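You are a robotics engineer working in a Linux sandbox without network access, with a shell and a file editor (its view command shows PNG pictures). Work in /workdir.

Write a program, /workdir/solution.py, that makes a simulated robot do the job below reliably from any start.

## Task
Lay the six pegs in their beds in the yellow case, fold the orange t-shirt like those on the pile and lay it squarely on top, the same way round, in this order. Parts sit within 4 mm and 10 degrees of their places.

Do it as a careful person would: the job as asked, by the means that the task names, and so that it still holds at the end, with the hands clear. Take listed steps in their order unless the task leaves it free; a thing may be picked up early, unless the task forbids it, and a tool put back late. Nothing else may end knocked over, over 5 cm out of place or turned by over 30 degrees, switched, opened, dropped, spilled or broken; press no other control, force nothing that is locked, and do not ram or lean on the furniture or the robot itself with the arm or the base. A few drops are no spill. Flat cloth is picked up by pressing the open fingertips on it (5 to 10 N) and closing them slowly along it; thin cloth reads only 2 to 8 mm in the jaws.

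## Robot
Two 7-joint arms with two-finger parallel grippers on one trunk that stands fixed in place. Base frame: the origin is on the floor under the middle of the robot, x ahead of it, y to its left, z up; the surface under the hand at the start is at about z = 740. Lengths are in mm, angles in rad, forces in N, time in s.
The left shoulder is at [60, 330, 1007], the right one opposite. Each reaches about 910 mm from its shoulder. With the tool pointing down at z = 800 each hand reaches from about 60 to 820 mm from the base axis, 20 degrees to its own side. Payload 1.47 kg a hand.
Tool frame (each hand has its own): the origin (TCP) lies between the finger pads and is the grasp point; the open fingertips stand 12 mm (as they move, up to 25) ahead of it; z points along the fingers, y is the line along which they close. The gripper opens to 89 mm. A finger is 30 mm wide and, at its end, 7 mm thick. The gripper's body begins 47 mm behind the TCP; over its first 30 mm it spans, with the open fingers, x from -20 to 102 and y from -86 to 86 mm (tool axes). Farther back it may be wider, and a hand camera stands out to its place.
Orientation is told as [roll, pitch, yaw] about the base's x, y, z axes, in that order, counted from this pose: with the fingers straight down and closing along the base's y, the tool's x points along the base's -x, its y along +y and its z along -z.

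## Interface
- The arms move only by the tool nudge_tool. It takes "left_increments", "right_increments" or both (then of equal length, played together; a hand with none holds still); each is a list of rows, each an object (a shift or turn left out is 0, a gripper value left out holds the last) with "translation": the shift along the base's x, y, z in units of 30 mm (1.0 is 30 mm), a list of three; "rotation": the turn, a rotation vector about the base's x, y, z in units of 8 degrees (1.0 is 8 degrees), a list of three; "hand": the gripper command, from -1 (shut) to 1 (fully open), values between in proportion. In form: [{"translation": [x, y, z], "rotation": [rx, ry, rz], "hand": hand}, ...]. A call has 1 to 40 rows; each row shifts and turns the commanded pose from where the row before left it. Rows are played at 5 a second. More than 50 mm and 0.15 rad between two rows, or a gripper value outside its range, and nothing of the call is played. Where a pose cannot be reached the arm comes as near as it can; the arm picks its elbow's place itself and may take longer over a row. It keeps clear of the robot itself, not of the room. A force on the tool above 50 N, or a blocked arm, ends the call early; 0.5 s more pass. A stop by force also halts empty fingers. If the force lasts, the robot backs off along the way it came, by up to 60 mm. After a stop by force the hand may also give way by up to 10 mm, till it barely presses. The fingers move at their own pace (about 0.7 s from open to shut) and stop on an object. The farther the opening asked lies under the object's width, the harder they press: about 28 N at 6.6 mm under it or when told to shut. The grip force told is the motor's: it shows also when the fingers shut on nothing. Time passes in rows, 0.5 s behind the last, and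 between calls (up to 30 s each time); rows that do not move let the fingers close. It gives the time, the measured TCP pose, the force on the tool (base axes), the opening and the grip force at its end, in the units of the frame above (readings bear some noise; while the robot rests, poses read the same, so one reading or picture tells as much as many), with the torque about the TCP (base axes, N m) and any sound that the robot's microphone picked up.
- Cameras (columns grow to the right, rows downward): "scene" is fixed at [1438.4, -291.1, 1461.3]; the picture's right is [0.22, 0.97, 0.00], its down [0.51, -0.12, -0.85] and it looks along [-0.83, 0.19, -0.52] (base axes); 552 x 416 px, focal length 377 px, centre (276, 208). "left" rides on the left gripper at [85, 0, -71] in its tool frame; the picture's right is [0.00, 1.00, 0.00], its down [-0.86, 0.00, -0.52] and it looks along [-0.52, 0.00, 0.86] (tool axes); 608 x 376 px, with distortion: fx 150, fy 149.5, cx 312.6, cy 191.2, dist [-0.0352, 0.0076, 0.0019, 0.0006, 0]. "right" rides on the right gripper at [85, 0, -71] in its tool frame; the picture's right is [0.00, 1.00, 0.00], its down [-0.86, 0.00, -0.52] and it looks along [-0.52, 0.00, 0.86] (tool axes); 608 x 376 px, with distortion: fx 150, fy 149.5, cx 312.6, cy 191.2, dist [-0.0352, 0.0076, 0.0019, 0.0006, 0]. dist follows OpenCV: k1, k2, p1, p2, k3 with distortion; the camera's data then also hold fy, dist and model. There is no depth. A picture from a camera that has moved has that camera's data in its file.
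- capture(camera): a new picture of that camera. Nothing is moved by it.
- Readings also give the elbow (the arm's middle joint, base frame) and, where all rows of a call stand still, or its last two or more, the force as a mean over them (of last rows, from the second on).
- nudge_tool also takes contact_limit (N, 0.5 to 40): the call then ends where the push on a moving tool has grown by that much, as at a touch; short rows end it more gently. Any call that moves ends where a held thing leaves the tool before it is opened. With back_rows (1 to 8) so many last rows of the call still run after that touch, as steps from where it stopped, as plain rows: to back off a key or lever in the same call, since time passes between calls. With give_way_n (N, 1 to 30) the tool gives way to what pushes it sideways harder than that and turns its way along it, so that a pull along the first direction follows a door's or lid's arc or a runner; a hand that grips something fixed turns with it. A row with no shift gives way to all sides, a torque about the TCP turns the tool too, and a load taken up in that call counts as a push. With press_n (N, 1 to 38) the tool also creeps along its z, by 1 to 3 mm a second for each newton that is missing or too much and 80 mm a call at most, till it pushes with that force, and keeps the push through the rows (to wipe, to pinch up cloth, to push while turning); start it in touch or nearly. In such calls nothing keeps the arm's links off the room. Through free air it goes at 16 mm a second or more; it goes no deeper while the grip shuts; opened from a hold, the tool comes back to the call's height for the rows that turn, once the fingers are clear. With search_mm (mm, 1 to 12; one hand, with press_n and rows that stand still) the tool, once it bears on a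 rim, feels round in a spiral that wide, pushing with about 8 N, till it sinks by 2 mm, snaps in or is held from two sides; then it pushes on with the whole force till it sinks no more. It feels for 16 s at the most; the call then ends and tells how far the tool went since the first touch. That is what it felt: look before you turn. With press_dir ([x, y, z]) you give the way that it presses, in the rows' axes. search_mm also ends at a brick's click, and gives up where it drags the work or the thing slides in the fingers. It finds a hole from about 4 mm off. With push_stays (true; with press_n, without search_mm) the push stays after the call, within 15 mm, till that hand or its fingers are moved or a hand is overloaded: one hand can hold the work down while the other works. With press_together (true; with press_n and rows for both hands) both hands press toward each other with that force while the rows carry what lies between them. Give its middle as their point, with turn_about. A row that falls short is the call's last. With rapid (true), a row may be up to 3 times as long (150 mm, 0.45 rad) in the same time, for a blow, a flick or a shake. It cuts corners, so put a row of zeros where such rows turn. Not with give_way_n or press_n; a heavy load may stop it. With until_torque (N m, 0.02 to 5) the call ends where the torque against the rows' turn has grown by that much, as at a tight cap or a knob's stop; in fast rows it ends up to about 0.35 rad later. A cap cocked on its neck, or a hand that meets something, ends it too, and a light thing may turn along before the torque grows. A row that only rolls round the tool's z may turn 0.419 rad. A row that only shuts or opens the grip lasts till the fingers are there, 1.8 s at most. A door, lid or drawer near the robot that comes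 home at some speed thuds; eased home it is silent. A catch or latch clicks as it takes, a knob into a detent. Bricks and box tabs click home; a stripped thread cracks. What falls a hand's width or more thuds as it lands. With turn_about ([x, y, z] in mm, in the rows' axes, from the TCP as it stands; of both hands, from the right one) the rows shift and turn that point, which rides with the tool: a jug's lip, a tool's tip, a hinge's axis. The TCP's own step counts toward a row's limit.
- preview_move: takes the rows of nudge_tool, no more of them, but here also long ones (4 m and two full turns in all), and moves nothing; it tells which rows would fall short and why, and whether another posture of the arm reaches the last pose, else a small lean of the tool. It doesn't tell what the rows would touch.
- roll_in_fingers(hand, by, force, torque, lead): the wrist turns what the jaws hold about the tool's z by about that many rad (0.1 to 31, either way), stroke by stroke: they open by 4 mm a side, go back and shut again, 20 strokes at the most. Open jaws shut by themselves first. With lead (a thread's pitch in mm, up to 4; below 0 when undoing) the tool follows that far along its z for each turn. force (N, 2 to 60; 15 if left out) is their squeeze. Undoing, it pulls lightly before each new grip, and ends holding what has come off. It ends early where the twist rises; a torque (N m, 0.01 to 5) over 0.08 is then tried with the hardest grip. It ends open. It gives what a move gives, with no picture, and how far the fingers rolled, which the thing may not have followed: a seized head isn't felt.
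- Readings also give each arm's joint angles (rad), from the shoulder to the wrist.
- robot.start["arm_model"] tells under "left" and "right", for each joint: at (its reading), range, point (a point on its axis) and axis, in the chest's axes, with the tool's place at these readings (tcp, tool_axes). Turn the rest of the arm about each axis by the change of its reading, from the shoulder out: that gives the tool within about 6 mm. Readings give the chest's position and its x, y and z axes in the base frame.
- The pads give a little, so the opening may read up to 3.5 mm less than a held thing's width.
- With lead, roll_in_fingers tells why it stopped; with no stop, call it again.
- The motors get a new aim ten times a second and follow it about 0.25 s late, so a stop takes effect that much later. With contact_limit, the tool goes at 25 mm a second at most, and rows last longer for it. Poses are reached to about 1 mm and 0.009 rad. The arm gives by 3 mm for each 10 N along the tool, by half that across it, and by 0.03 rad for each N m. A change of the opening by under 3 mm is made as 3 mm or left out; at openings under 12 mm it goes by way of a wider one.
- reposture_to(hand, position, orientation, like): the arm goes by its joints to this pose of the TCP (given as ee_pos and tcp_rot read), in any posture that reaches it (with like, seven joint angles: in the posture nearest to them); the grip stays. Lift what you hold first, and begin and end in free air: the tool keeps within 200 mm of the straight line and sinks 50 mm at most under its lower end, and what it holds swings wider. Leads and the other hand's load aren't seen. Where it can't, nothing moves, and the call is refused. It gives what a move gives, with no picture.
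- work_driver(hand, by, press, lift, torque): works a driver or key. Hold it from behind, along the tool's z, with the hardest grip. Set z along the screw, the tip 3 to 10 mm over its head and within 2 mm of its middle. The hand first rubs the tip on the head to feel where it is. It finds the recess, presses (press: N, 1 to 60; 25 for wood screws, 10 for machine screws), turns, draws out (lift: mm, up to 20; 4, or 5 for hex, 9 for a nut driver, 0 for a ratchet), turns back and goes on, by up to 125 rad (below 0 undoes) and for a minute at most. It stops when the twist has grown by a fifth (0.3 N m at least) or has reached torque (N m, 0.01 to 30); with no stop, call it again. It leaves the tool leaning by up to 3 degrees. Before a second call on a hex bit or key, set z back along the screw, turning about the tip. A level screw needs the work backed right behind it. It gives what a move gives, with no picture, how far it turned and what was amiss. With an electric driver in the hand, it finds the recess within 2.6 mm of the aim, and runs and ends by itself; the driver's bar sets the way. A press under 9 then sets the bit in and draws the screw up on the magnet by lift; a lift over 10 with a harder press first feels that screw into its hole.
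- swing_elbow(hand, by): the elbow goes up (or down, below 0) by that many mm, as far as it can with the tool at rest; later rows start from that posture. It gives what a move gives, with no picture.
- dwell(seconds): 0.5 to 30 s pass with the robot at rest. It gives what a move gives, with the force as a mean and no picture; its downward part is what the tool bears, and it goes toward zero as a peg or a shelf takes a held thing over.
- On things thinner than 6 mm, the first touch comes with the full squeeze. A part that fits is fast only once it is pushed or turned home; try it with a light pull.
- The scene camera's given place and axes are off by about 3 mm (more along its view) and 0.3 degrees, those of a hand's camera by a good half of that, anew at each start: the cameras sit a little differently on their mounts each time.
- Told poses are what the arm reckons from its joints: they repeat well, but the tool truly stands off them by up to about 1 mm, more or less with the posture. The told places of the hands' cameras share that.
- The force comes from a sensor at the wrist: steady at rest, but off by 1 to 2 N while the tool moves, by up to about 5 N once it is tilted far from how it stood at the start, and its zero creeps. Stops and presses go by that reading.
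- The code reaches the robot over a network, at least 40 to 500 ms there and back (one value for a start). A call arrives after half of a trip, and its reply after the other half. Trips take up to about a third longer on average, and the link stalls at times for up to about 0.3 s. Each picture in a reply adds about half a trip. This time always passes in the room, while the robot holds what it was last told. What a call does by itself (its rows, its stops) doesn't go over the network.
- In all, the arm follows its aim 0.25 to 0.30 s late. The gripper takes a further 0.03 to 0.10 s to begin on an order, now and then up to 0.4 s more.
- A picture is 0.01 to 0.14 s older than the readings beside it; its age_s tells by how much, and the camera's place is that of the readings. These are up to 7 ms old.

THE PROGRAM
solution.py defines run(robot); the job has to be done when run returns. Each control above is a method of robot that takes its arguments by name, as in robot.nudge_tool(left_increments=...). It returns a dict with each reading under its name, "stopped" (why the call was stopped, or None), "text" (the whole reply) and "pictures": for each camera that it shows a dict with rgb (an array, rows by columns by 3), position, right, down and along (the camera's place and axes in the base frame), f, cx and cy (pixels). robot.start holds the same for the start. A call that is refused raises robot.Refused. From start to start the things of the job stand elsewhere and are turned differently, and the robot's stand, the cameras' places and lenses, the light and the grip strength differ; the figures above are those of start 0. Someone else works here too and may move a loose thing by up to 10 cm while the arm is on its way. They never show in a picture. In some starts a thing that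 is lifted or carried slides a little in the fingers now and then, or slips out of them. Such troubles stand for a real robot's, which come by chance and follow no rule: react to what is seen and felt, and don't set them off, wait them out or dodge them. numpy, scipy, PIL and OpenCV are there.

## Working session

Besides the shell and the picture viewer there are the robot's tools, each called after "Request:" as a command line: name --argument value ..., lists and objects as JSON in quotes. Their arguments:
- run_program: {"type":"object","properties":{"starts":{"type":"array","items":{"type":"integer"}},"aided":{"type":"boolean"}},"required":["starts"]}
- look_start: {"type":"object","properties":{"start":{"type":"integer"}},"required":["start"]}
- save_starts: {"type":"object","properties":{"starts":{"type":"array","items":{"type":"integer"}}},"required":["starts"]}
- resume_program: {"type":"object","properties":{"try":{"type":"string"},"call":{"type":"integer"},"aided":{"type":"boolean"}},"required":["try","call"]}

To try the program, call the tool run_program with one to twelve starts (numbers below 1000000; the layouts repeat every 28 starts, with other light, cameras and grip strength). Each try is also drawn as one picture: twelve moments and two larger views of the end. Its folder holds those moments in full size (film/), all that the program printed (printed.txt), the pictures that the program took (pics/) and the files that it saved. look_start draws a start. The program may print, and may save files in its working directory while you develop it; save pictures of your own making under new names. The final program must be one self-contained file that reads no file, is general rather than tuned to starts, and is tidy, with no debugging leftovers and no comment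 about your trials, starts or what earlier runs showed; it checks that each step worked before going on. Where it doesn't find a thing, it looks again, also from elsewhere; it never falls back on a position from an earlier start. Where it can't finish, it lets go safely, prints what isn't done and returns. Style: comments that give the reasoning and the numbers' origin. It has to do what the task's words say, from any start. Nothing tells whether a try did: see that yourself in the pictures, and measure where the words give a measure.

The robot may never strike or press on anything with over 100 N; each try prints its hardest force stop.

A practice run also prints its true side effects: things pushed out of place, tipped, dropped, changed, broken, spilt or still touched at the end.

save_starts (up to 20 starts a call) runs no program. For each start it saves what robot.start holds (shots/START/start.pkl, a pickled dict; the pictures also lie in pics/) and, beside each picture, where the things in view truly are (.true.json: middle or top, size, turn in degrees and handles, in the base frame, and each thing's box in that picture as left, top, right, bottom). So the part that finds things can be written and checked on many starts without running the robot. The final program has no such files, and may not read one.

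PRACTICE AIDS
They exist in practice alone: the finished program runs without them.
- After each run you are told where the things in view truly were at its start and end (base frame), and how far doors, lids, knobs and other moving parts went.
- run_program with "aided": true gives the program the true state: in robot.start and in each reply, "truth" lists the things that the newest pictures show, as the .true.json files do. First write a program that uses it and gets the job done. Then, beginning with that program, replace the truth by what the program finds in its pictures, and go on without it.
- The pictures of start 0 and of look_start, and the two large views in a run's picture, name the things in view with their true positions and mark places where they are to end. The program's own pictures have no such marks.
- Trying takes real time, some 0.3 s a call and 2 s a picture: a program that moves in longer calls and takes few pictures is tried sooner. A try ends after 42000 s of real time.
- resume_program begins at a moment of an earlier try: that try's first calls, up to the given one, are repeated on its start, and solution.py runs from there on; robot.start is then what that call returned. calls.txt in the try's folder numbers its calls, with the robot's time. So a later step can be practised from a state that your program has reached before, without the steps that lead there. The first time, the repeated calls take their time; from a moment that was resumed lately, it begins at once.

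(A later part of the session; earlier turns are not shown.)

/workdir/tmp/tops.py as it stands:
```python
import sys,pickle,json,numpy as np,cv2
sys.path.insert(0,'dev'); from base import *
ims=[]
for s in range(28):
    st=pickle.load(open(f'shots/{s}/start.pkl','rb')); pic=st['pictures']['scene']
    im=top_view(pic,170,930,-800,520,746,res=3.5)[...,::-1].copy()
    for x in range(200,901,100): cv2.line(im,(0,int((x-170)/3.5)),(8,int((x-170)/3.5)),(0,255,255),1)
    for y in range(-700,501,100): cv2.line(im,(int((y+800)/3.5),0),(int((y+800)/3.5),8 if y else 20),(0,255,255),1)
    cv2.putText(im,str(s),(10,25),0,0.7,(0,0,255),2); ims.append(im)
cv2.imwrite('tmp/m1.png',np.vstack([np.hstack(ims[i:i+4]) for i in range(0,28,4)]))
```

```bash
cd /workdir; cat dev/src/50_spread.py dev/src/60_fold.py
```

```text
# ---------------------------------------------------------------- handling cloth

HANGING = TABLE + 590   # the shirt hangs 450 mm at most, and a hand has to pass below it


def facing(hand, angle):
    """Axes with the jaws shutting along x, leant toward the other hand, the camera outside."""
    return tool(-180 + 90 * SIDE[hand], (0, -SIDE[hand] * angle))


def holds_cloth(rig, hand):
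    return 0.5 < rig.opening(hand) < 25


def carry(rig, ways, step=40):
    """Move hands that hold the shirt."""
    if not rig.move(ways, step) or not all(holds_cloth(rig, hand) for hand in ways):
        raise Setback('the shirt slipped out of the fingers')


def rise(rig, hands=SIDE, height=TABLE + 190):
    """Go straight up; a call that ends as the fingers come free is taken up again."""
    for _ in range(3):
        low = [hand for hand in hands if rig.tip(hand)[2] < height - 10]
        if low:
            rig.move({hand: [(vec(rig.tip(hand)[:2], height), rig.axes(hand), None)] for hand in low})


def stand_back(rig, site, hands=SIDE):
    rise(rig, hands)
    for hand in hands:
        spot = vec(site.spot(130, 300 * SIDE[hand]), TABLE + 280)
        if norm(spot - rig.tip(hand)) > 10:
            rig.hover(hand, spot, tool(-180))


def pinch(rig, places, opening=36, floor=TABLE, hover=True):
    """Pinch up flat cloth; the places are a spot and axes for each hand."""
    ways = {}
    for hand, (spot, axes) in places.items() if hover else ():
        rig.hover(hand, vec(spot, TABLE + 190), axes)
    for hand, (spot, axes) in places.items():
        axes = within_reach(hand, vec(spot, floor), axes)
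        corner = abs(axes[2, 0]) * 15 + abs(axes[2, 1]) * (opening / 2 + 7)
        ways[hand] = [(vec(spot, floor + corner + above), axes, opening) for above in (60, 18, 6)]
    rig.move(ways)
    rig.play({hand: [{'translation': [0, 0, 0]}] * 3 + [{'hand': -1}] for hand in places}, press_n=6)
    if not all(holds_cloth(rig, hand) for hand in places):
        raise Setback('the fingers did not catch the cloth')


def let_go(rig, aways, opening=28):
    """Open a little while rising, then draw the fingers away, so that no cloth comes along."""
    rig.move({hand: [(rig.tip(hand) + vec(vec(away) * share, up), rig.axes(hand), opening)
                     for share, up in ((0, 2), (0, 4), (0, 6), (1, 30), (1, 55))] for hand, away in aways.items()})


def span(rig):
    return norm(rig.tip('left') - rig.tip('right'))


def tauten(rig, hand, longest):
    """Draw one hand from the other till the cloth between them pulls; gives their distance."""
    fixed = rig.tip(OTHER[hand])
    rig.go(hand, fixed + (rig.tip(hand) - fixed) * max(1, longest / span(rig)), step=5, contact_limit=3)
    if not all(holds_cloth(rig, hand) for hand in SIDE):
        raise Setback('the shirt slipped out of the fingers')
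    return span(rig)


def shake(rig, hand, way):
    there, back, rest = ({'translation': (vec(way) * sign / 30).tolist()} for sign in (1, -1, 0))
    rig.play({hand: [there, rest, back, rest] * 3 + [rest] * 4}, rapid=True)


# ---------------------------------------------------------------- spreading the shirt

# One half of the flat shirt's outline, from the hem round the sleeve to the collar:
# lengths from the hem and from the centre line.
HALF_OUTLINE = np.array([(0, 143), (223, 143), (222, 178), (312, 186), (353, 118), (388, 48), (370, 0)], float)
OUTLINE = np.vstack([HALF_OUTLINE, HALF_OUTLINE[-2::-1] * [1, -1]])


def local(points, pose):
    """Places as seen from a pose: the inverse of placed()."""
    return placed(np.asarray(points, float) - pose[:2], vec(0, 0, -pose[2]))


def view_shirt(rig, site, z=TABLE + 5, hand='left'):
    """The places that the shirt covers, and those of its print."""
    stand_back(rig, site)
    picture = look_over(rig, hand, site.spot(200))
    stand_back(rig, site)
    grid = Grid(site.spot(-120, -350), site.spot(560, 350), 2)
    patch = shirt_patch(picture, grid, z)
    return grid.xy[patch], grid.xy[patch & (grid.view(picture, picture.orangeness(), z) < -0.1)]


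def corner(cloth, score):
    """Where to pinch the corner that scores highest: amid the cloth within 30 mm of it."""
    return cloth[np.linalg.norm(cloth - cloth[np.argmax(score)], axis=1) < 30].mean(axis=0)


def fit_shirt(cloth):
    """The flat outline's pose (that of the hem's middle) and the share of it that the cloth leaves bare."""
    grid = Grid((-60, -260), (460, 260), 2)
    flat = grid.draw(OUTLINE)
    middle = grid.xy[flat].mean(axis=0)

    def covered(pose):
        cells = np.round((local(cloth, pose) - grid.low) / grid.pitch).astype(int)
        return flat[tuple(np.clip(cells, 0, np.array(flat.shape) - 1).T)].sum() / flat.sum()

    pose = max((vec(cloth.mean(axis=0) - middle[0] * heading(yaw)[:2], yaw) for yaw in range(-24, 25, 3)), key=covered)
    for size in (8, 4, 4, 2, 2, 1, 1):
        steps = [vec(0, 0, 0), vec(size, 0, 0), vec(0, size, 0), vec(0, -size * 0.9, size / 4)]
        pose = max((pose + sign * step for step in steps for sign in (1, -1)), key=covered)
    return pose, 1 - covered(pose)


def locate_tip(picture):
    """The corner that sticks out farthest from the shirt as it lies, and the shirt's middle."""
    grid = Grid((150, -850), (950, 450), 2)
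    cloth = grid.xy[shirt_patch(picture, grid, TABLE + 8)]
    middle = cloth.mean(axis=0)
    return corner(cloth, np.linalg.norm(cloth - middle, axis=1)), middle


def lift_by_tip(rig, hand, tip, middle, floor=TABLE):
    """The camera's side of the hand is over the shirt, where no wall of the basket can be."""
    yaw = np.clip(nearest_turn(bearing(middle - tip) - 180, -180), -300, -60)
    pinch(rig, {hand: (tip, tool(yaw))}, floor=floor)
    carry(rig, {hand: [(vec(tip + share * (middle - tip), TABLE + height), tool(yaw), None)
                       for share, height in ((0.1, 50), (1, 200), (1, 530))]})


def find_lowest(rig, hand, top):
    """The lowest tip of the shirt that hangs from the top, carved out of three side views."""
    grid = Grid(top[:2] - 120, top[:2] + 120, 4)
    points = np.array([np.column_stack([grid.xy.reshape(-1, 2), np.full(grid.xy.size // 2, z)])
                       for z in np.arange(TABLE + 40, top[2] - 120, 4)])
    votes, level = np.zeros(points.shape[:2], int), top[2] - 400
    for number, (shift, distance) in enumerate(((0, 260), (140, 210), (-110, 210))):
        place = vec(top[0] + shift, top[1] + SIDE[hand] * distance, max(level, BASKET_RIM + 70))
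        picture = look_from(rig, hand, place, facing(hand, 75))
        seen = picture.sample(picture.orangeness(), points)
        votes += np.where(np.isnan(seen), 0, np.where(seen > 0, 1, -9))
        # One view tells no depth, so at first the shirt is taken to hang straight down.
        solid = votes > 1 if number else (votes > 0) & (np.abs(points[..., 1] - top[1]) < 6)
        parts, count = ndimage.label(solid.reshape(-1, *grid.shape))
        if not count:
            raise Setback('the hanging shirt is not in view')
        cloth = points[(parts == np.argmax(np.bincount(parts.ravel())[1:]) + 1).reshape(votes.shape)]
        level = cloth[:, 2].min()
    return vec(cloth[cloth[:, 2] < level + 24, :2].mean(axis=0), level)


def hang(rig, site, holder):
    carry(rig, {holder: [(vec(site.spot(160), HANGING), facing(holder, 55), None)]})


def take_lowest(rig, taker):
    """Take the lowest tip of the shirt that hangs from the other hand."""
    axes = facing(taker, 75)
    for _ in range(3):
        # The pads are 30 mm wide, and their middle lies 25 mm behind the tips.
        tip = find_lowest(rig, taker, rig.tip(OTHER[taker])) + 10 * UP + 20 * axes[:, 2]
        rig.move({taker: [(tip - 110 * axes[:, 2], axes, 70), (tip, None, None)]})
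        rig.grip([taker], 0)
        if holds_cloth(rig, taker):
            return
        rig.go(taker, tip - 110 * axes[:, 2], opening=70)
    raise Setback('the lowest tip was not caught')


def hold_apart(rig, site, apart, height, angle):
    carry(rig, {hand: [(vec(site.spot(160, SIDE[hand] * apart / 2), height), facing(hand, angle), None)] for hand in SIDE})


def pass_over(rig, site, holder):
    """The holder lets go from the same height as the other hand, so that the shirt does not fall far."""
    hold_apart(rig, site, 170, HANGING - 90, 55)
    rig.grip([holder], 70)
    rig.go(holder, vec(site.spot(160, SIDE[holder] * 300), HANGING - 170), facing(holder, 65))


def lay(rig, middle, way, apart, drop):
    """Lay the shirt out by drawing it over the table along x while the hands sink.

    The hands end so far apart at this middle. They get there going away from
    the robot (way 1) or toward it, with a drop of cloth behind them.
    """
    start, top = middle - [way * (drop + 20), 0], TABLE + drop + 40
    carry(rig, {hand: [(vec(spot + [0, SIDE[hand] * apart / 2], z), tool(nearest_turn(-90, rig.attitude(hand)[0], 180)), None)
                       for spot, z in ((start, top), (start, top - 30), ((start + middle) / 2, TABLE + drop / 2 + 12),
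                                       (middle, TABLE + 16))] for hand in SIDE}, 35)
    let_go(rig, {hand: (22 * way, 0) for hand in SIDE})


def lift_by_corners(rig, corners, over, drop, longest):
    """Pinch two corners and lift them over the rest, so that nothing is dragged; gives the taut length between them."""
    right, left = sorted(corners, key=lambda spot: spot[1])
    places = {'left': left, 'right': right}
    line, here = bearing(left - right), (left + right) / 2
    yaw = nearest_turn(line, -170, 180)
    pinch(rig, {hand: (spot, tool(yaw)) for hand, spot in places.items()})
    half = norm(left - right) / 2 - 5
    carry(rig, {hand: [(vec(here + share * (over - here) + SIDE[hand] * half * heading(line + turn * (90 - line))[:2],
                            TABLE + height), tool(yaw + turn * (90 - line)), None)
                       for share, height, turn in ((0.05, 30, 0), (0.6, 0.45 * drop, 0), (0.9, 0.85 * drop, 0.3),
                                                   (1, drop + 40, 1))] for hand in SIDE})
    return tauten(rig, 'left', longest)


def find_sleeves(cloth, middle):
    """The sleeves of a shirt that lies doubled along its diagonal, which runs along y through this middle."""
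    behind, aside = middle[0] - cloth[:, 0], cloth[:, 1] - middle[1]
    # The diagonal's end at a sleeve has the shoulder beside it; that at the hem is pointed.
    side = np.sign(np.sum(aside > aside.max() - 90) - np.sum(aside < aside.min() + 90))
    return corner(cloth, side * aside - 0.3 * behind), corner(cloth, behind - 0.5 * side * aside)


def find_hem(cloth):
    """The two corners of the end that is near the robot."""
    end = cloth[cloth[:, 0] < cloth[:, 0].min() + 130]
    return [corner(end, side * end[:, 1] - end[:, 0]) for side in (1, -1)]


# ---------------------------------------------------------------- folding

def turn_over(rig, moves, rise):
    """Carry pinched edges over in an arc. A move is (start, end, yaw, first lean, last lean)."""
    carry(rig, {hand: [(vec(start + (end - start) * (1 - np.cos(np.pi * t)) / 2,
                            TABLE + rise * norm(end - start) / 2 * np.sin(np.pi * t) + 4 + 13 * t),
                        tool(yaw, vec(first) + t * (vec(last) - first)), None) for t in np.arange(1, 9) / 8]
                for hand, (start, end, yaw, first, last) in moves.items()}, 28)
    let_go(rig, {hand: 18 * (end - start) / norm(end - start) for hand, (start, end, *_) in moves.items()}, 26)
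```

```bash
cd /workdir; cat dev/x_s2.py dev/overlay.py dev/lib.py dev/build.sh
```

```text
DRY=False
STARTS=[0,1,4,8,12,17,19,24,2,10,26,6]
spy_on('find_lowest','locate_basket','locate_pile','locate_board','tauten','find_sleeves','find_hem','fit_shirt','locate_tip')
def SH(): return np.array(THINGS['orange t-shirt']['own_corners'])[:,:2]
def T(rig,what):
    if not DRY: log('   *',what); rig.look('scene')
FAKE=[None]
def fake(site,P,pose):
    g=Grid(site.spot(-120,-350),site.spot(560,350),2); FAKE[0]=g.xy[g.draw(*[placed(p,pose) for p in P])]
if DRY:
    def holds_cloth(rig,hand): return True
    def lift_by_tip(rig,hand,tip,middle,floor=0): rig.go(hand,vec(tip,TABLE+540),tool(-90),0)
    def find_lowest(rig,hand,top): look_from(rig,hand,top+[0,SIDE[hand]*260,-400],facing(hand,75)); return top-[0,0,420]
    def tauten(rig,hand,longest): return longest-30
    def view_shirt(rig,site,z=0,hand='left'):
        stand_back(rig,site); return FAKE[0],[]
def reach_out(q,side,v0,v1):
    m=(q[:,0]>v0)&(q[:,0]<v1); return np.percentile(side*q[m,1],99.5)
def side_fold(rig,site,cloth,pose,side,var):
    q=local(cloth,pose); far='left' if side>0 else 'right'; near=OTHER[far]
    uh=reach_out(q,side,5,45); us=reach_out(q,side,255,290)
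    fh,fs=(87,87) if side>0 else (np.clip(174-reach_out(q,1,10,70),75,100),np.clip(174-reach_out(q,1,240,320),75,100))
    v0=np.percentile(q[(side*q[:,1]>uh-40)&(q[:,0]<100),0],1)
    log('   fold',side,fm(pose),fm([uh,us,v0,fh,fs]))
    out=side*heading(pose[2]+90)[:2]; yaw=pose[2]-180
    P=lambda v,u:placed([(v,side*u)],pose)[0]
    inset=[14,26,16,18][var]; opening=[36,36,36,50][var]
    moves={near:(P(v0+20,uh-10),P(v0+20,2*fh+18-uh+10),yaw,0*out,28*out)}
    if var==2: moves[far]=(P(272,us-inset),P(272,2*fs+29-us+inset),yaw+90*side,-18*out,35*out)
    else: moves[far]=(P(272,us-inset),P(272,2*fs+opening/2-us+inset),yaw,-[10,0,0,10][var]*out,38*out)
    m=moves[far]; rig.hover(far,vec(m[0],TABLE+190),tool(m[2],m[3]),45)
    m=moves[near]; rig.hover(near,vec(m[0][0],site.y-side*140,TABLE+190),tool(m[2]),0)
    rig.move({near:[(vec(m[0][0],site.y-side*110,TABLE+60),None,36),(vec(m[0],TABLE+45),tool(m[2],m[3]),None)]})
    pinch(rig,{h:(m[0],tool(m[2],m[3])) for h,m in moves.items()},opening,hover=False)
    turn_over(rig,moves,0.8)
    rig.move({far:[(rig.tip(far)+[0,0,50],tool(moves[far][2]),None),(vec(rig.tip(far)[0],site.y+side*160,TABLE+190),tool(moves[far][2]),None)],
              near:[(vec(rig.tip(near)[0],site.y-side*40,TABLE+85),None,None),(vec(rig.tip(near)[0],site.y-side*160,TABLE+190),tool(-180),None)]})
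def half_fold(rig,site,cloth,pose):
    q=local(cloth,pose); mid=(reach_out(q,1,20,350)-reach_out(q,-1,20,350))/2
    lo,hi=np.percentile(q[:,0],[0.5,99.9]); ahead=heading(pose[2])[:2]; left=heading(pose[2]+90)[:2]
    moves={}
    for h,s in SIDE.items():
        u=mid+s*64; vp=np.percentile(q[abs(q[:,1]-u)<12,0],99.5)-20
        moves[h]=(placed([(vp,u)],pose)[0],placed([(lo+hi+18-vp,u)],pose)[0],pose[2]-180+90*s,-s*18*left,-s*14*left+12*ahead)
    log('   half',fm([mid,lo,hi]),[fm(m[0]) for m in moves.values()])
    pinch(rig,{h:(m[0],tool(m[2],m[3])) for h,m in moves.items()})
    turn_over(rig,moves,0.85)
def bring_board(rig,site):
    b=search(rig,'right',site.board-[30,0,0],locate_board,300)
    goal=min(site.y+60,-60)
    push_board(rig,b,vec(b[0],goal,0))
    return vec(b[0],goal,0)
def lay_on_pile(rig,site,cloth,pile,var):
    (cx,cy),(w,hh),a=cv2.minAreaRect(cloth.astype(np.float32)); pose=vec(cx,cy,nearest_turn(a,0,90))
    q=local(cloth,pose); lo=np.percentile(q[:,0],2); hi=np.percentile(q[:,0],99); mid=np.mean(np.percentile(q[:,1],[2,98]))
    log('   package',fm(pose),fm([w,hh,lo,hi,mid]))
    ahead=heading(pose[2])[:2]; left=heading(pose[2]+90)[:2]
    lean,opening,inset,way=[(0,54,18,1),(14,44,13,1),(0,40,12,-1)][var]
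    edge_=lo if way>0 else hi
    pinch(rig,{h:(placed([(edge_+way*inset,mid+s*60)],pose)[0],tool(pose[2]-180+90*s,-s*13*left+lean*ahead)) for h,s in SIDE.items()},opening)
    L=hi-lo-inset-opening/2
    ways={h:[(vec(placed([(edge_+way*(inset+x),mid+s*61)],pose)[0],TABLE+z),None,None) for x,z in ((3,20),(25,80),(80,140),(L+10,L+45),(L+10,L+100))] for h,s in SIDE.items()}
    carry(rig,ways,28); T(rig,'package up')
    ahead=heading(pile[2])[:2]; left=heading(pile[2]+90)[:2]; far=PILE_SIZE[0]/2
    ways={h:[(vec(placed([(way*(far-x),s*61)],pile)[0],PILE_TOP+z),tool(pile[2]-180+90*s,-s*13*left+(30 if way>0 else 0)*ahead),None) for x,z in ((10,L+50),(10,L+20),(14,L),(0.4*L,0.85*L),(0.72*L,0.58*L),(0.93*L,0.3*L),(L+2,14))] for h,s in SIDE.items()}
    carry(rig,{h:w[:2] for h,w in ways.items()},28); T(rig,'over pile')
    carry(rig,{h:w[2:] for h,w in ways.items()},25); T(rig,'down')
    let_go(rig,{h:-22*way*ahead for h in SIDE},34)
def get_diagonal(rig,site,holder,kind):
    for attempt in range(4):
        taker=OTHER[holder]
        hang(rig,site,holder); T(rig,'hang')
        if kind or attempt:
            shake(rig,holder,[(0,0,-130),(0,0,-130),(130,0,0)][kind]); T(rig,'shaken')
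        else: rig.robot.dwell(seconds=1)
        take_lowest(rig,taker)
        L=tauten(rig,taker,475); T(rig,'taut')
        if L>390: return L
        if attempt==1: pass_over(rig,site,holder); holder=taker
        else:
            rig.grip([taker],70); rig.go(taker,rig.tip(taker)-130*rig.axes(taker)[:,2])
    return L
def checked(found,true,cloth):
    true=[corner(cloth,-np.linalg.norm(cloth-t,axis=1)) for t in true]
    if DRY or max(min(norm(f-t) for f in found) for t in true)<75: return found
    log('   VISION WRONG',fm(found),fm(true)); return true
def by_sleeves(rig,site,sleeves):
    L=lift_by_corners(rig,sleeves,site.spot(230),310,385); T(rig,'sleeves up')
    lay(rig,site.spot(325),1,L-14,305)
    fake(site,[np.minimum(OUTLINE,[312,999])],vec(site.spot(15),0))
    return view_shirt(rig,site)
def unfold(rig,site,v):
    holder='right'
    if v%4==3 and not DRY:
        heap=search(rig,'right',site.basket,lambda p:locate_heap(p,TABLE+60))-[19,5]
        rig.move({'right':[(vec(heap,TABLE+180),tool(-180),60),(vec(heap,TABLE+63),None,None)]}); rig.grip(['right'],0)
        carry(rig,{'right':[(vec(heap,TABLE+480),None,None)]})
        hang(rig,site,'right'); shake(rig,'right',(0,0,-130)); T(rig,'heap'); take_lowest(rig,'left'); pass_over(rig,site,'right'); holder='left'
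    else: lift_by_tip(rig,'right',*search(rig,'right',site.basket,locate_tip),TABLE+4)
    for attempt in range(2):
        L=get_diagonal(rig,site,holder,v%3)
        hold_apart(rig,site,L-45,TABLE+330,10)
        lay(rig,site.spot(385,-15),1,L-18,260)
        s=1 if v%2 else -1
        fake(site,[[(0,225*s),(-77,205*s),(-216,110*s),(-256,-42*s),(-185,-98*s),(0,-225*s)]],vec(site.spot(385,-15),0))
        cloth,_=view_shirt(rig,site)
        cloth,pr=by_sleeves(rig,site,checked(find_sleeves(cloth,site.spot(385,-15)),SH()[2:],cloth)); log('   print',len(pr))
        if DRY or attempt or SH()[3,1]<SH()[2,1]: break
        log('   WRONG PARITY')
        lift_by_tip(rig,'right',corner(cloth,cloth[:,1]+0.3*cloth[:,0]),cloth.mean(0)); holder='right'
    for attempt in range(2):
        L=lift_by_corners(rig,checked(find_hem(cloth),SH()[:2],cloth),site.spot(230),385,300); T(rig,'hem up')
        lay(rig,site.spot(20),-1,L-14,375)
        fake(site,[OUTLINE],vec(site.spot(0),3))
        cloth,pr=view_shirt(rig,site); log('   print',len(pr))
        pose,bare=fit_shirt(cloth)
        if bare<0.07 or attempt: return cloth,pose
        cloth,pr=by_sleeves(rig,site,checked([corner(cloth,s*cloth[:,1]+0.3*cloth[:,0]) for s in (1,-1)],SH()[2:],cloth))
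def body(robot):
    v=variant(robot,STARTS); log('variant',v)
    rig=Rig(Spy(robot))
    rig.move({'left':[(vec(500,270,1050),tool(-270),None)],'right':[(vec(480,-330,1080),tool(-180),None)]})
    case=search_case(rig,vec(520,220,0)); calibrate(rig,case)
    rig.go('left',vec(450,280,1050),tool(-180))
    site=Site(rig,case); log('site',site.hem,site.y)
    edge_=site.basket[1]+160; goal=min(edge_,site.y-228)
    if edge_-goal>8: shove_basket(rig,site.basket,goal-edge_)
    site.basket[1]+=goal-edge_
    stand_back(rig,site)
    cloth,pose=unfold(rig,site,v)
    fv=[0,1,2,3,1,2,3,0,2,3,0,1][v]
    side_fold(rig,site,cloth,pose,1,fv)
    fake(site,[np.minimum(OUTLINE,[999,87])],pose)
    cloth,_=view_shirt(rig,site)
    side_fold(rig,site,cloth,pose,-1,fv)
    fake(site,[np.clip(OUTLINE,[-9,-87],[999,87])],pose)
    cloth,_=view_shirt(rig,site)
    half_fold(rig,site,cloth,pose)
    fake(site,[np.clip(OUTLINE,[-9,-87],[194,87])],pose)
    cloth,_=view_shirt(rig,site,TABLE+12)
    stand_back(rig,site)
    b=bring_board(rig,site)
    stand_back(rig,site)
    pile=locate_pile(look_over(rig,'left',b[:2]-[60,0],330))
    cloth,_=view_shirt(rig,site,TABLE+12)
    stand_back(rig,site)
    lay_on_pile(rig,site,cloth,pile,v//4)
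    stand_back(rig,site)
    rig.look('scene')
    b=search(rig,'right',b[:2]-[30,0],lambda p:locate_board(p,True),300)
    tow_board(rig,b,-275); b[1]=-275
    b=search(rig,'right',b[:2]-[30,0],lambda p:locate_board(p,True),300)
    push_board(rig,b,site.board)
    if edge_-goal>8: shove_basket(rig,site.basket,edge_-goal)
    look_over(rig,'right',site.board[:2]-[30,0],330)
def run(robot):
    try: body(robot)
    except Exception:
        import traceback; log(traceback.format_exc())

# ===== development overlay: logging only =====
import time as _time, sys as _sys
def log(*a):
    with open('log.txt','a') as f: print(*a,file=f)
def fm(v,d=0): return None if v is None else (np.round(np.asarray(v,float),d).tolist() if d else np.round(np.asarray(v,float)).astype(int).tolist())
LAST={}; THINGS={}; NOW=[]; CALL=[0]
class Spy:
    def __init__(s,robot):
        s.r=robot; s.start=robot.start; s.Refused=robot.Refused; s.note(robot.start)
    def note(s,r):
        LAST.update({k:v for k,v in r.items() if 'grip_width' in k})
        if r.get('truth') is not None and r.get('pictures'):
            NOW[:]=r['truth']
        for t in r.get('truth',[]): THINGS[t['name']]=t
    def __getattr__(s,name):
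        def call(**kw):
            t=_time.time()
            try: r=getattr(s.r,name)(**kw)
            except s.Refused as e: CALL[0]+=1; log('    REFUSED',name,kw.get('hand'),fm(kw.get('position')),str(e)[:200]); raise
            CALL[0]+=1; s.note(r)
            f=_sys._getframe(1); who=[]
            while f and len(who)<2:
                if f.f_code.co_name not in ('play','move','go','grip','look','touch_down','wrapped','<listcomp>','<dictcomp>'): who.append(f.f_code.co_name)
                f=f.f_back
            if name=='capture':
                import pickle
                sh=THINGS.get('orange t-shirt')
                pickle.dump((dict(r['pictures'][kw['camera']],opening=r.get(kw['camera']+'_grip_width',LAST.get(kw['camera']+'_grip_width'))),list(NOW),who),open(f'cap_{CALL[0]:03d}.pkl','wb'))
                log(f"#{CALL[0]} cap {kw['camera']} {who[0]}",*([fm(sh['own_corners']),fm(sh['neck']),sh['lies_open']] if sh and 'peg' not in ''.join(who) else []))
            else:
                hs=[h for h in SIDE if h+'_increments' in kw or kw.get('hand')==h] or list(SIDE)
                log(f"#{CALL[0]} {who[0]} t={r['time_s']} r={_time.time()-t:.0f}",*[f"{h[0].upper()}={fm(r[h+'_ee_pos'],1 if 'peg' in ''.join(who) else 0)} w{r[h+'_grip_width']} g{r[h+'_gripper_force']:.0f} {fm(r[h+'_contact_force'])}"+(f" e{fm(r[h+'_elbow'])} j{fm(np.degrees(r[h+'_joint angles']))}" if 'reach' in r['text'] or name=='reposture_to' else '') for h in hs],(r.get('stopped') or '').replace('the force on the tool changed by as much as was asked','TOUCH').replace('stopped in ','').split('; the commanded')[0][:110],*['!!'+l[:190] for l in r['text'].split('\n') if 'reach' in l or 'sound' in l or 'sank' in l])
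            return r
        return call
def spy_on(*names):
    for n in names:
        def make(f,n):
            def wrapped(*a,**k):
                r=f(*a,**k)
                def show(x):
                    if isinstance(x,(tuple,list)): return [show(y) for y in x]
                    if isinstance(x,np.ndarray): return fm(x,1) if x.size<20 else x.shape
                    if isinstance(x,(float,np.floating)): return round(float(x),3)
                    return x
                log('   ',n,show(r)); return r
            return wrapped
        globals()[n]=make(globals()[n],n)
_print=print
def print(*a,**k):
    _print(*a,**k)
    if 'file' not in k: log('>>>',*a)
P0={0:406.4,1:460.6,2:450.5,3:420.6,4:473.7,5:444.1,6:384.8,7:365.0,8:428.0,9:451.0,10:389.0,11:385.6,12:404.8,13:449.7,14:387.2,15:398.2,16:374.2,17:443.4,18:376.6,19:381.5,20:443.5,21:422.4,22:381.4,23:436.0,24:362.3,25:445.6,26:457.4,27:455.0}
def variant(robot,starts): return int(np.argmin([abs(P0[s]-robot.start['right_ee_pos'][0]) for s in starts]))
_move=Rig.move
def move(self,ways,step=40,**o):
    ok=_move(self,ways,step,**o)
    for h,w in ways.items():
        t=[x[0] for x in w if x[0] is not None]
        if t and 'contact_limit' not in o and norm(self.tip(h)-t[-1])>6: log('    SHORT',h,fm(t[-1]),fm(self.tip(h)-t[-1]))
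    return ok
Rig.move=move
import sys,pickle,glob,json,numpy as np,cv2
exec(''.join(open(f).read() for f in sorted(glob.glob('/workdir/dev/src/*.py'))))
def cap(f):
    p,t,w=pickle.load(open(f,'rb')); return Picture(p,p.get('opening',{'pick_peg':33,'seat_peg':18.4,'is_seated':30}.get(w[0],89)) if 'dist' in p else None),t,w
def shot(n,cam):
    s=pickle.load(open(f'/workdir/shots/{n}/start.pkl','rb'))
    t=json.load(open(glob.glob(f'/workdir/shots/{n}/pics/*{cam}.true.json')[0]))
    return Picture(s['pictures'][cam],None if cam=='scene' else 89),t,s
def sheet(ims,cols,out):
    h=max(i.shape[0] for i in ims); w=max(i.shape[1] for i in ims)
    ims=[np.pad(i,((0,h-i.shape[0]),(0,w-i.shape[1]),(0,0))) for i in ims]
    while len(ims)%cols: ims.append(ims[0]*0)
    cv2.imwrite(out,np.vstack([np.hstack(ims[i:i+cols]) for i in range(0,len(ims),cols)])[:,:,::-1])
def top(pic,g,z): return np.ascontiguousarray(np.nan_to_num(g.view(pic,pic.rgb,z)).astype(np.uint8))
def poly(im,g,P,col,closed=True):
    cv2.polylines(im,[np.round((np.asarray(P)[:,1::-1]-g.low[::-1])/g.pitch*8).astype(np.int32)],closed,col,1,cv2.LINE_AA,3)
def dot(im,g,p,col,r=3):
    cv2.circle(im,tuple(int(v) for v in np.round((np.asarray(p)[1::-1]-g.low[::-1])/g.pitch)),r,col,-1)
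def label(im,s): cv2.putText(im,str(s),(3,13),0,0.45,(255,255,255),2); cv2.putText(im,str(s),(3,13),0,0.45,(0,0,0),1)
def fm(v,d=0): return None if v is None else (np.round(np.asarray(v,float),d).tolist() if d else np.round(np.asarray(v,float)).astype(int).tolist())
def things(n):
    out={}
    for f in glob.glob(f'/workdir/shots/{n}/pics/*.true.json'):
        t=json.load(open(f))
        if isinstance(t,dict): t=t.get('things',t)
        for x in t: out[(x['name'],tuple(x['centre']))]=x
    return list(out.values())
#!/bin/sh
# build.sh EXPERIMENT: core + logging overlay + experiment
cd /workdir; cat dev/src/*.py dev/overlay.py "$1" > solution.py; python3 -m py_compile solution.py
```

```bash
cd /workdir; cat dev/src/30_pegs.py; cat dev/tops.py dev/hangs.py dev/montage.py; cat tmp/t2.py
```

```text
# ---------------------------------------------------------------- the pegs

# Shapes as measured in rectified pictures of the hand's camera. A bed is 79 by
# 22 mm and 4 mm deep, which leaves a peg 1.5 mm of play to each side.
CASE_SIZE, CASE_TOP, BED_FLOOR = (184, 140), TABLE + 15, TABLE + 11
CASE_EDGES = box_edges(*CASE_SIZE, 4)
BEDS = np.array([(u, v) for u in (-44, 44) for v in (-44, 0, 44)])
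# A peg's head is at +u. Its legs taper so little that they tell nothing of its
# place along u, so their normals are taken as square to it.
PEG_HEIGHT, TRAY_FLOOR = 16, TABLE + 4
PEG_EDGES = np.vstack([edge((0, s), ((u, s * np.interp(u, (-38, 12), (6.1, 9)))
                                     for u in np.arange(-34, 31, 2.5))) for s in (1, -1)]
                      + [edge((1, 0), ((37, v) for v in np.linspace(-4, 4, 6))),
                         edge((-1, 0), ((-37, v) for v in (-5.2, -4.4, -3.6, 3.6, 4.4, 5.2)))])
PEG_GRASP = 10      # from the middle toward the head, whose sides are parallel
PEG_BELOW = 6.5     # so much stays below the fingertips: the bed's depth and 2.5 mm
# A bench 120 mm high stands just left of the table. At the first height the whole
# hand clears it, at the second the fingers' linkage; lower, the hand feels its way.
ABOVE_BENCH, CARRYING = TABLE + 130, TABLE + 75


def across(pose):
    """Axes for jaws that shut across this pose's length.

    Of the two yaws, take the one with the camera away from the bench and well
    away from the wrist's stop.
    """
    return tool(nearest_turn(pose[2], -245, 180))


def in_frame(pose, frame):
    """A pose as seen from another, for things that look alike when turned by half."""
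    return vec(placed([pose[:2] - frame[:2]], vec(0, 0, -frame[2]))[0], nearest_turn(pose[2] - frame[2], 0, 180))


def lies_on(peg, case):
    return bool(np.all(np.abs(in_frame(peg, case)[:2]) < vec(CASE_SIZE) / 2 + 5))


def look_down(rig, pose, ahead=0):
    """A picture from straight above a pose, or from so much ahead of it."""
    axes = across(pose)
    rig.go('left', vec(pose[:2] + (ahead - CAMERA[0]) * axes[:2, 0], ABOVE_BENCH), axes)
    return rig.look('left')


def without_pegs(picture, image):
    return np.where(grown(picture.blueness() > 0.15, 5), np.nan, image)


def fit_case(picture, case, search):
    return fit_prism(picture, without_pegs(picture, picture.warmth()), CASE_EDGES, TABLE, CASE_TOP, case,
                     [search, search, 3, 2, 2])


def locate_case(picture, near, spread=230):
    """The case's exact pose, with the yaw that is nearest to the one it had."""
    grid = Grid(near[:2] - spread, near[:2] + spread, 2.5)
    # The case's yellowness is about 0.5, that of the table and of wood under 0.3.
    score = np.clip(grid.view(picture, without_pegs(picture, picture.yellowness()), CASE_TOP - 4), 0.2, 0.6) - 0.2
    (contrast, found), = find_boxes(grid, score, CASE_SIZE, 14, 1)
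    case, scales, share = fit_case(picture, vec(found[:2], nearest_turn(found[2], near[2], 180)), 9)
    if contrast < 0.05 or share < 0.7 or max(abs(scales - 1)) > 0.05:
        raise Setback('the case is not in view')
    return case


def locate_pegs(picture, grid, bottom):
    """Poses of the pegs that lie at about this height, with the yaw toward the head."""
    score = np.clip(grid.view(picture, picture.blueness(), bottom + 12) * 5 - 0.4, 0, 1)
    pegs = []
    for contrast, pose in find_boxes(grid, score, (76, 17), 9, 8):
        if contrast > 0.3:
            peg, scales, share = max((fit_prism(picture, -picture.warmth(), PEG_EDGES, bottom, bottom + PEG_HEIGHT,
                                                pose + [0, 0, turn], [6, 4, 2, 2]) for turn in (0, 180)),
                                     key=lambda fit: fit[2])
            if share > 0.68 and all(norm(peg[:2] - other[:2]) > 10 for other in pegs):
                pegs.append(peg)
    return pegs


def survey(rig, middle, turn):
    """A wide picture round the middle, from another side for each turn."""
    shift, height = [((0, 0), 260), ((0, -60), 380), ((-90, 60), 300), ((90, 20), 300), ((0, -200), 340)][turn % 5]
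    # The camera stands 85 mm right of the tips and sees more to its left.
    rig.go('left', vec(middle + shift + [0, 40], TABLE + height), tool(-270))
    return rig.look('left')


def search_case(rig, near):
    for turn in range(5):
        try:
            return locate_case(survey(rig, near[:2] + [80, 0], turn), near, 380)
        except Setback:
            pass
    raise Setback('the case was not found')


def calibrate(rig, case):
    """Find how the left camera sits on its mount, for it may be 4 mm off.

    Two pictures of the case, half a turn apart: a level error shifts them in
    opposite ways, and one in height changes the case's apparent size.
    """
    shots = []
    for yaw in (-90, -270):
        rig.go('left', vec(case[:2], ABOVE_BENCH), tool(yaw))
        picture = rig.look('left')
        shots.append((picture.data, locate_case(picture, case)))
    mount = np.zeros(3)
    for _ in range(3):
        fits = [fit_case(Picture(data, rig.opening('left'), mount), seen, 4) for data, seen in shots]
        scale = np.mean([scales for _, scales, _ in fits])
        mount += rig.axes('left').T @ vec((fits[0][0] - fits[1][0])[:2] / 2,
                                          (picture.position[2] - CASE_TOP) * (1 / scale - 1))
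    if norm(mount[:2]) > 7:
        raise Setback('the case has been moved')
    rig.mount['left'] = mount


def inspect_case(rig, case):
    """The case's pose, its empty beds, and the pegs that lie on it outside a bed."""
    # The camera sees only 20 degrees beyond the vertical, hence the 30 mm.
    picture = look_down(rig, case, 30)
    seen = locate_case(picture, case)
    if norm(seen[:2] - case[:2]) > 12 or abs(seen[2] - case[2]) > 12:
        picture = look_down(rig, seen, 30)
        seen = locate_case(picture, seen)
    empty, astray = BEDS.tolist(), []
    for peg in locate_pegs(picture, Grid(seen[:2] - 160, seen[:2] + 160, 1.5), BED_FLOOR + 1):
        u, v, turn = in_frame(peg, seen)
        # The bed's play, and 1 mm for the measurement.
        beds = [bed for bed in empty if abs(u - bed[0]) < 2.6 and abs(v - bed[1]) < 2.5 and abs(turn) < 4]
        if beds:
            empty.remove(beds[0])
        elif lies_on(peg, seen):
            astray.append(peg)
    return seen, empty, astray


def find_loose_peg(rig, case, turn):
    """A peg beside the case, seen from straight above: the nearest, or after setbacks another."""
    grid = Grid(case[:2] - [260, 330], case[:2] + [440, 330], 2.5)
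    picture = survey(rig, case[:2] + [110, 0], turn)
    pegs = sorted((peg for peg in locate_pegs(picture, grid, TRAY_FLOOR) if not lies_on(peg, case)),
                  key=lambda peg: peg[0])
    for peg in np.roll(pegs, -turn, axis=0):
        near = locate_pegs(look_down(rig, peg), Grid(peg[:2] - 75, peg[:2] + 75, 1.5), TRAY_FLOOR)
        near = [pose for pose in near if norm(pose[:2] - peg[:2]) < 12]
        if near:
            return near[0]
    raise Setback('no peg is in view')


def holds_peg(rig):
    return 12 < rig.opening('left') < 23


def pick_peg(rig, peg, on_case, opening):
    """Take a peg; gives the hand's axes and the way from its tips to the middle of the peg's underside."""
    floor = CASE_TOP if on_case else TRAY_FLOOR
    spot = placed([(PEG_GRASP, 0)], peg)[0]
    axes = within_reach('left', vec(spot, floor), across(peg))
    # A leant hand touches with one finger's corner, and its tips pass the peg's middle.
    corner = abs(axes[2, 0]) * 15 + abs(axes[2, 1]) * (opening / 2 + 7)
    spot += axes[:2, 2] * 2
    rig.move({'left': [(vec(spot, ABOVE_BENCH), axes, opening), (vec(spot, CARRYING), None, None)]})
    if rig.go('left', vec(spot, floor + 25), step=5, contact_limit=5):
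        rig.go('left', vec(spot, TABLE + corner - 3), step=5, contact_limit=3)
    touched = rig.tip('left')[2] - corner
    if touched + corner > floor + 10.5:
        if touched < floor + 20:
            rig.grip(['left'], 42)      # drags aside a peg that lies too close
        raise Setback('the fingers came down on something beside the peg')
    # On the case the fingers touch 4 mm above what a peg in a bed rests on.
    ground = touched - 3 if on_case and touched > CASE_TOP - 4 else min(touched, floor + 1)
    rig.go('left', vec(spot, max(ground + PEG_BELOW + 0.4 * corner, touched + corner + 1)))
    rig.grip(['left'], 8)
    # The fingers centre the peg between them, so only its place along them can differ.
    along = across(peg)[:2, 0]
    offset = vec(peg[:2] - spot + along * (along @ (spot - rig.tip('left')[:2])), ground - rig.tip('left')[2])
    rig.go('left', vec(spot, CARRYING), step=15)
    if not holds_peg(rig):
        raise Setback('the peg is not in the fingers')
    level = across(peg).T
    return level @ axes, level @ offset


def feel_for_bed(rig, seat, axes):
    """Lower the peg, a little off if need be, till it sinks in; tells whether it may be let go."""
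    if not rig.go('left', seat + 12 * UP, axes, step=5, contact_limit=5):
        return False
    for along, aside in ((0, 0), (0, 1.3), (0, -1.3), (1.9, 0), (-1.9, 0), (1.9, 1.3), (-1.9, -1.3), (0, 0)):
        rig.go('left', seat + 7.5 * UP + axes[:, 0] * along + axes[:, 1] * aside, axes)
        if not rig.touch_down('left', seat[2] - 5):
            return False
        # On the bed's rim the peg stands 4 mm high.
        if rig.tip('left')[2] - seat[2] < 2.8:
            break
    # A peg that has tilted in the fingers stands high anywhere; the next inspection decides.
    return True


def seat_peg(rig, case, bed, lean, offset):
    """Lay the held peg in its bed. The hand keeps its lean, which keeps the peg level."""
    for attempt in range(4):
        axes = across(case) @ lean
        seat = vec(placed([bed], case)[0], BED_FLOOR) - across(case) @ offset
        rig.go('left', vec(seat[:2], CARRYING), axes, step=30)
        if not holds_peg(rig):
            raise Setback('the peg slipped out')
        # From here the hand hides half of the case: enough to tell whether it was moved.
        seen, _, share = fit_case(rig.look('left'), case, 4)
        if attempt > 1 or (share > 0.7 and norm(seen - case) < 4):
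            if feel_for_bed(rig, seat, axes) or (attempt > 1 and rig.tip('left')[2] < seat[2] + 25):
                rig.grip(['left'], 26)
                return
            rig.go('left', vec(rig.tip('left')[:2], CARRYING), step=15)
        case = locate_case(look_down(rig, case, 30), case)
    raise Setback('the peg does not go into its bed')


def return_peg(rig, peg):
    """A peg that is still in the hand is set down where it lay, not dropped."""
    if holds_peg(rig):
        rig.go('left', vec(rig.tip('left')[:2], CARRYING), step=15)
        rig.go('left', vec(peg[:2], CARRYING), across(peg), step=30)
        rig.touch_down('left', TABLE)
        rig.grip(['left'], 28)


def lay_pegs(rig):
    """Fill the beds one by one; the case is inspected before and after each peg."""
    case, setbacks = search_case(rig, vec(520, 220, 0)), 0
    for _ in range(26):
        peg = None
        try:
            if not rig.mount['left'].any():
                calibrate(rig, case)
            case, empty, astray = inspect_case(rig, case)
            if not empty:
                return case
            # A peg astray goes into the nearest bed. Else those by the bench come
            # first: they get the near pegs, for which the hand need not lean.
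            if astray:
                peg = astray[setbacks % len(astray)]
                bed = min(empty, key=lambda b: norm(placed([b], case)[0] - peg[:2]))
            else:
                peg = find_loose_peg(rig, case, setbacks)
                bed = max(empty, key=lambda b: placed([b], case)[0][1])
            # The gaps between pegs are 25 mm wide and a finger is 7 thick.
            seat_peg(rig, case, bed, *pick_peg(rig, peg, bool(astray), 27 if astray or setbacks else 30))
            rig.go('left', vec(rig.tip('left')[:2], ABOVE_BENCH), step=20)
            setbacks = 0
        except Setback as setback:
            print('Trying again:', setback)
            setbacks += 1
            if peg is not None:
                return_peg(rig, peg)
                rig.go('left', vec(rig.tip('left')[:2], ABOVE_BENCH), step=20)
            case = search_case(rig, case)
    raise Setback('not all the pegs lie in their beds')


"""tops.py RUN OUT cols pitch first last starts... : rectified views of the shirt (left camera from above)"""
exec(open('/workdir/dev/lib.py').read())
import re
def views(run,s):
    log=open(f'runs/{run}_start{s}/log.txt').read()
    hem,y=[float(v) for v in re.search(r'site (\S+) (\S+)',log).groups()]
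    for f in sorted(glob.glob(f'runs/{run}_start{s}/cap_*.pkl')):
        p,t,w=cap(f)
        if 'dist' in p.data and p.axes[2,2]<-0.9 and abs(p.position[1]-y)<30 and abs(p.position[0]-hem-200)<30 and p.position[2]>1100:
            yield f,p,t,hem,y
def render(f,p,t,hem,y,pitch):
    g=Grid((hem-60,y-290),(hem+480,y+290),pitch); im=top(p,g,745)
    for x in t:
        if x['name']=='orange t-shirt':
            for c,col in zip(x['own_corners'],[(0,0,255),(0,255,255),(0,255,0),(255,0,255)]): dot(im,g,c,col,3)
            dot(im,g,x['neck'],(255,255,255),3)
    im=np.ascontiguousarray(im[::-1,::-1]); label(im,f.split('/')[1][9:]+' #'+f[-7:-4]); return im
if __name__=='__main__':
    run,out,cols,pitch,a,b=sys.argv[1:7]; ims=[]
    for s in sys.argv[7:]:
        v=list(views(run,s))[int(a):int(b)]
        ims+=[render(*x,float(pitch)) for x in v]
        if ims and int(b)-int(a)<=int(cols) and int(cols)%(int(b)-int(a))==0: ims+=[ims[0]*0]*(int(b)-int(a)-len(v))
    sheet(ims,int(cols),out)
"""hangs.py RUN OUT k starts... : the k-th triple of side views, rectified on a vertical plane, with truth"""
exec(open('/workdir/dev/lib.py').read())
def side(f,top_z=1340,pitch=1.5,half=110,h=480):
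    p,t,w=cap(f); sh=[x for x in t if x['name']=='orange t-shirt']
    if not sh: return None
    C=np.array(sh[0]['own_corners']+[sh[0]['neck']]); c=C[np.argmax(C[:,2])]
    d=c[:2]-p.position[:2]; d/=norm(d); r=vec(d[1],-d[0],0)
    a,z=np.meshgrid(np.arange(-half,half,pitch),np.arange(top_z,top_z-h,-pitch))
    P=vec(c[:2],0)+a[...,None]*r+z[...,None]*UP
    im=np.ascontiguousarray(np.nan_to_num(p.sample(p.rgb,P)).astype(np.uint8))
    for q,col in zip(C,[(0,0,255),(0,255,255),(0,255,0),(255,0,255),(255,255,255)]):
        ray=q-p.position; k=((c[:2]-p.position[:2])@d)/(ray[:2]@d); q=p.position+k*ray
        cv2.circle(im,(int(((q-vec(c[:2],0))@r+half)/pitch),int((top_z-q[2])/pitch)),2,col,-1)
    label(im,f.split('/')[1][9:]+' #'+f[-7:-4]); return im
if __name__=='__main__':
    run,out,k=sys.argv[1:4]; ims=[]; k=int(k)
    for s in sys.argv[4:]:
        fs=[f for f in sorted(glob.glob(f'runs/{run}_start{s}/cap_*.pkl')) if 'find_lowest' in pickle.load(open(f,'rb'))[2]]
        ims+=[i for i in (side(f,1150,1.3,100,290) for f in fs[3*k:3*k+3]) if i is not None]
    sheet(ims,9,out)
import sys,cv2,numpy as np
def montage(files,out,cols=3,scale=1.0,labels=None):
    ims=[cv2.imread(f) if isinstance(f,str) else f for f in files]
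    ims=[cv2.resize(i,None,fx=scale,fy=scale,interpolation=cv2.INTER_CUBIC if scale>1 else cv2.INTER_AREA) for i in ims]
    h=max(i.shape[0] for i in ims);w=max(i.shape[1] for i in ims)
    rows=(len(ims)+cols-1)//cols
    M=np.zeros((rows*h,cols*w,3),np.uint8)
    for k,i in enumerate(ims):
        y,x=k//cols*h,k%cols*w
        M[y:y+i.shape[0],x:x+i.shape[1]]=i
        l=labels[k] if labels else (files[k][-34:] if isinstance(files[k],str) else str(k))
        cv2.putText(M,str(l),(x+3,y+14),0,0.5,(0,0,0),3);cv2.putText(M,str(l),(x+3,y+14),0,0.5,(0,255,255),1)
    cv2.imwrite(out,M)
if __name__=='__main__':
    montage(sys.argv[4:],sys.argv[1],int(sys.argv[2]),float(sys.argv[3]))
exec(open('dev/lib.py').read())
ims=[]
for s in (8,24,10,26):
    fs=sorted(glob.glob(f'runs/027_start{s}/cap_*.pkl'))
    L=[(f,)+cap(f) for f in fs]
    sc=[i for i,(f,p,t,w) in enumerate(L) if 'dist' not in p.data][-4:]
    for i in sc:
        f,p,t,w=L[i]
        blue=[x for l in L[:sc[-1]+2] for x in l[2] if x['name']=='folded blue t-shirt'][-1]
        c=p.pixels(vec(blue['centre'])+[-70,0,70]).astype(int)
        im=cv2.resize(p.rgb[c[1]-55:c[1]+55,c[0]-55:c[0]+55],None,fx=2.6,fy=2.6,interpolation=cv2.INTER_CUBIC).clip(0,255).astype(np.uint8); label(im,f[14:-4]); ims.append(im)
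    f,p,t,w=L[sc[-1]+1]
    c=vec(blue['centre'][:2]); g=Grid(c-143,c+143,1); im=top(p,g,798); poly(im,g,placed(box(199,180),vec(c,blue['yaw']-90)),(0,255,0))
    o=[x for x in t if x['name']=='orange t-shirt'][0]; print(s,o,blue)
    im=np.ascontiguousarray(im[::-1,::-1]); ims.append(im)
sheet(ims,5,'tmp/a.png')
```

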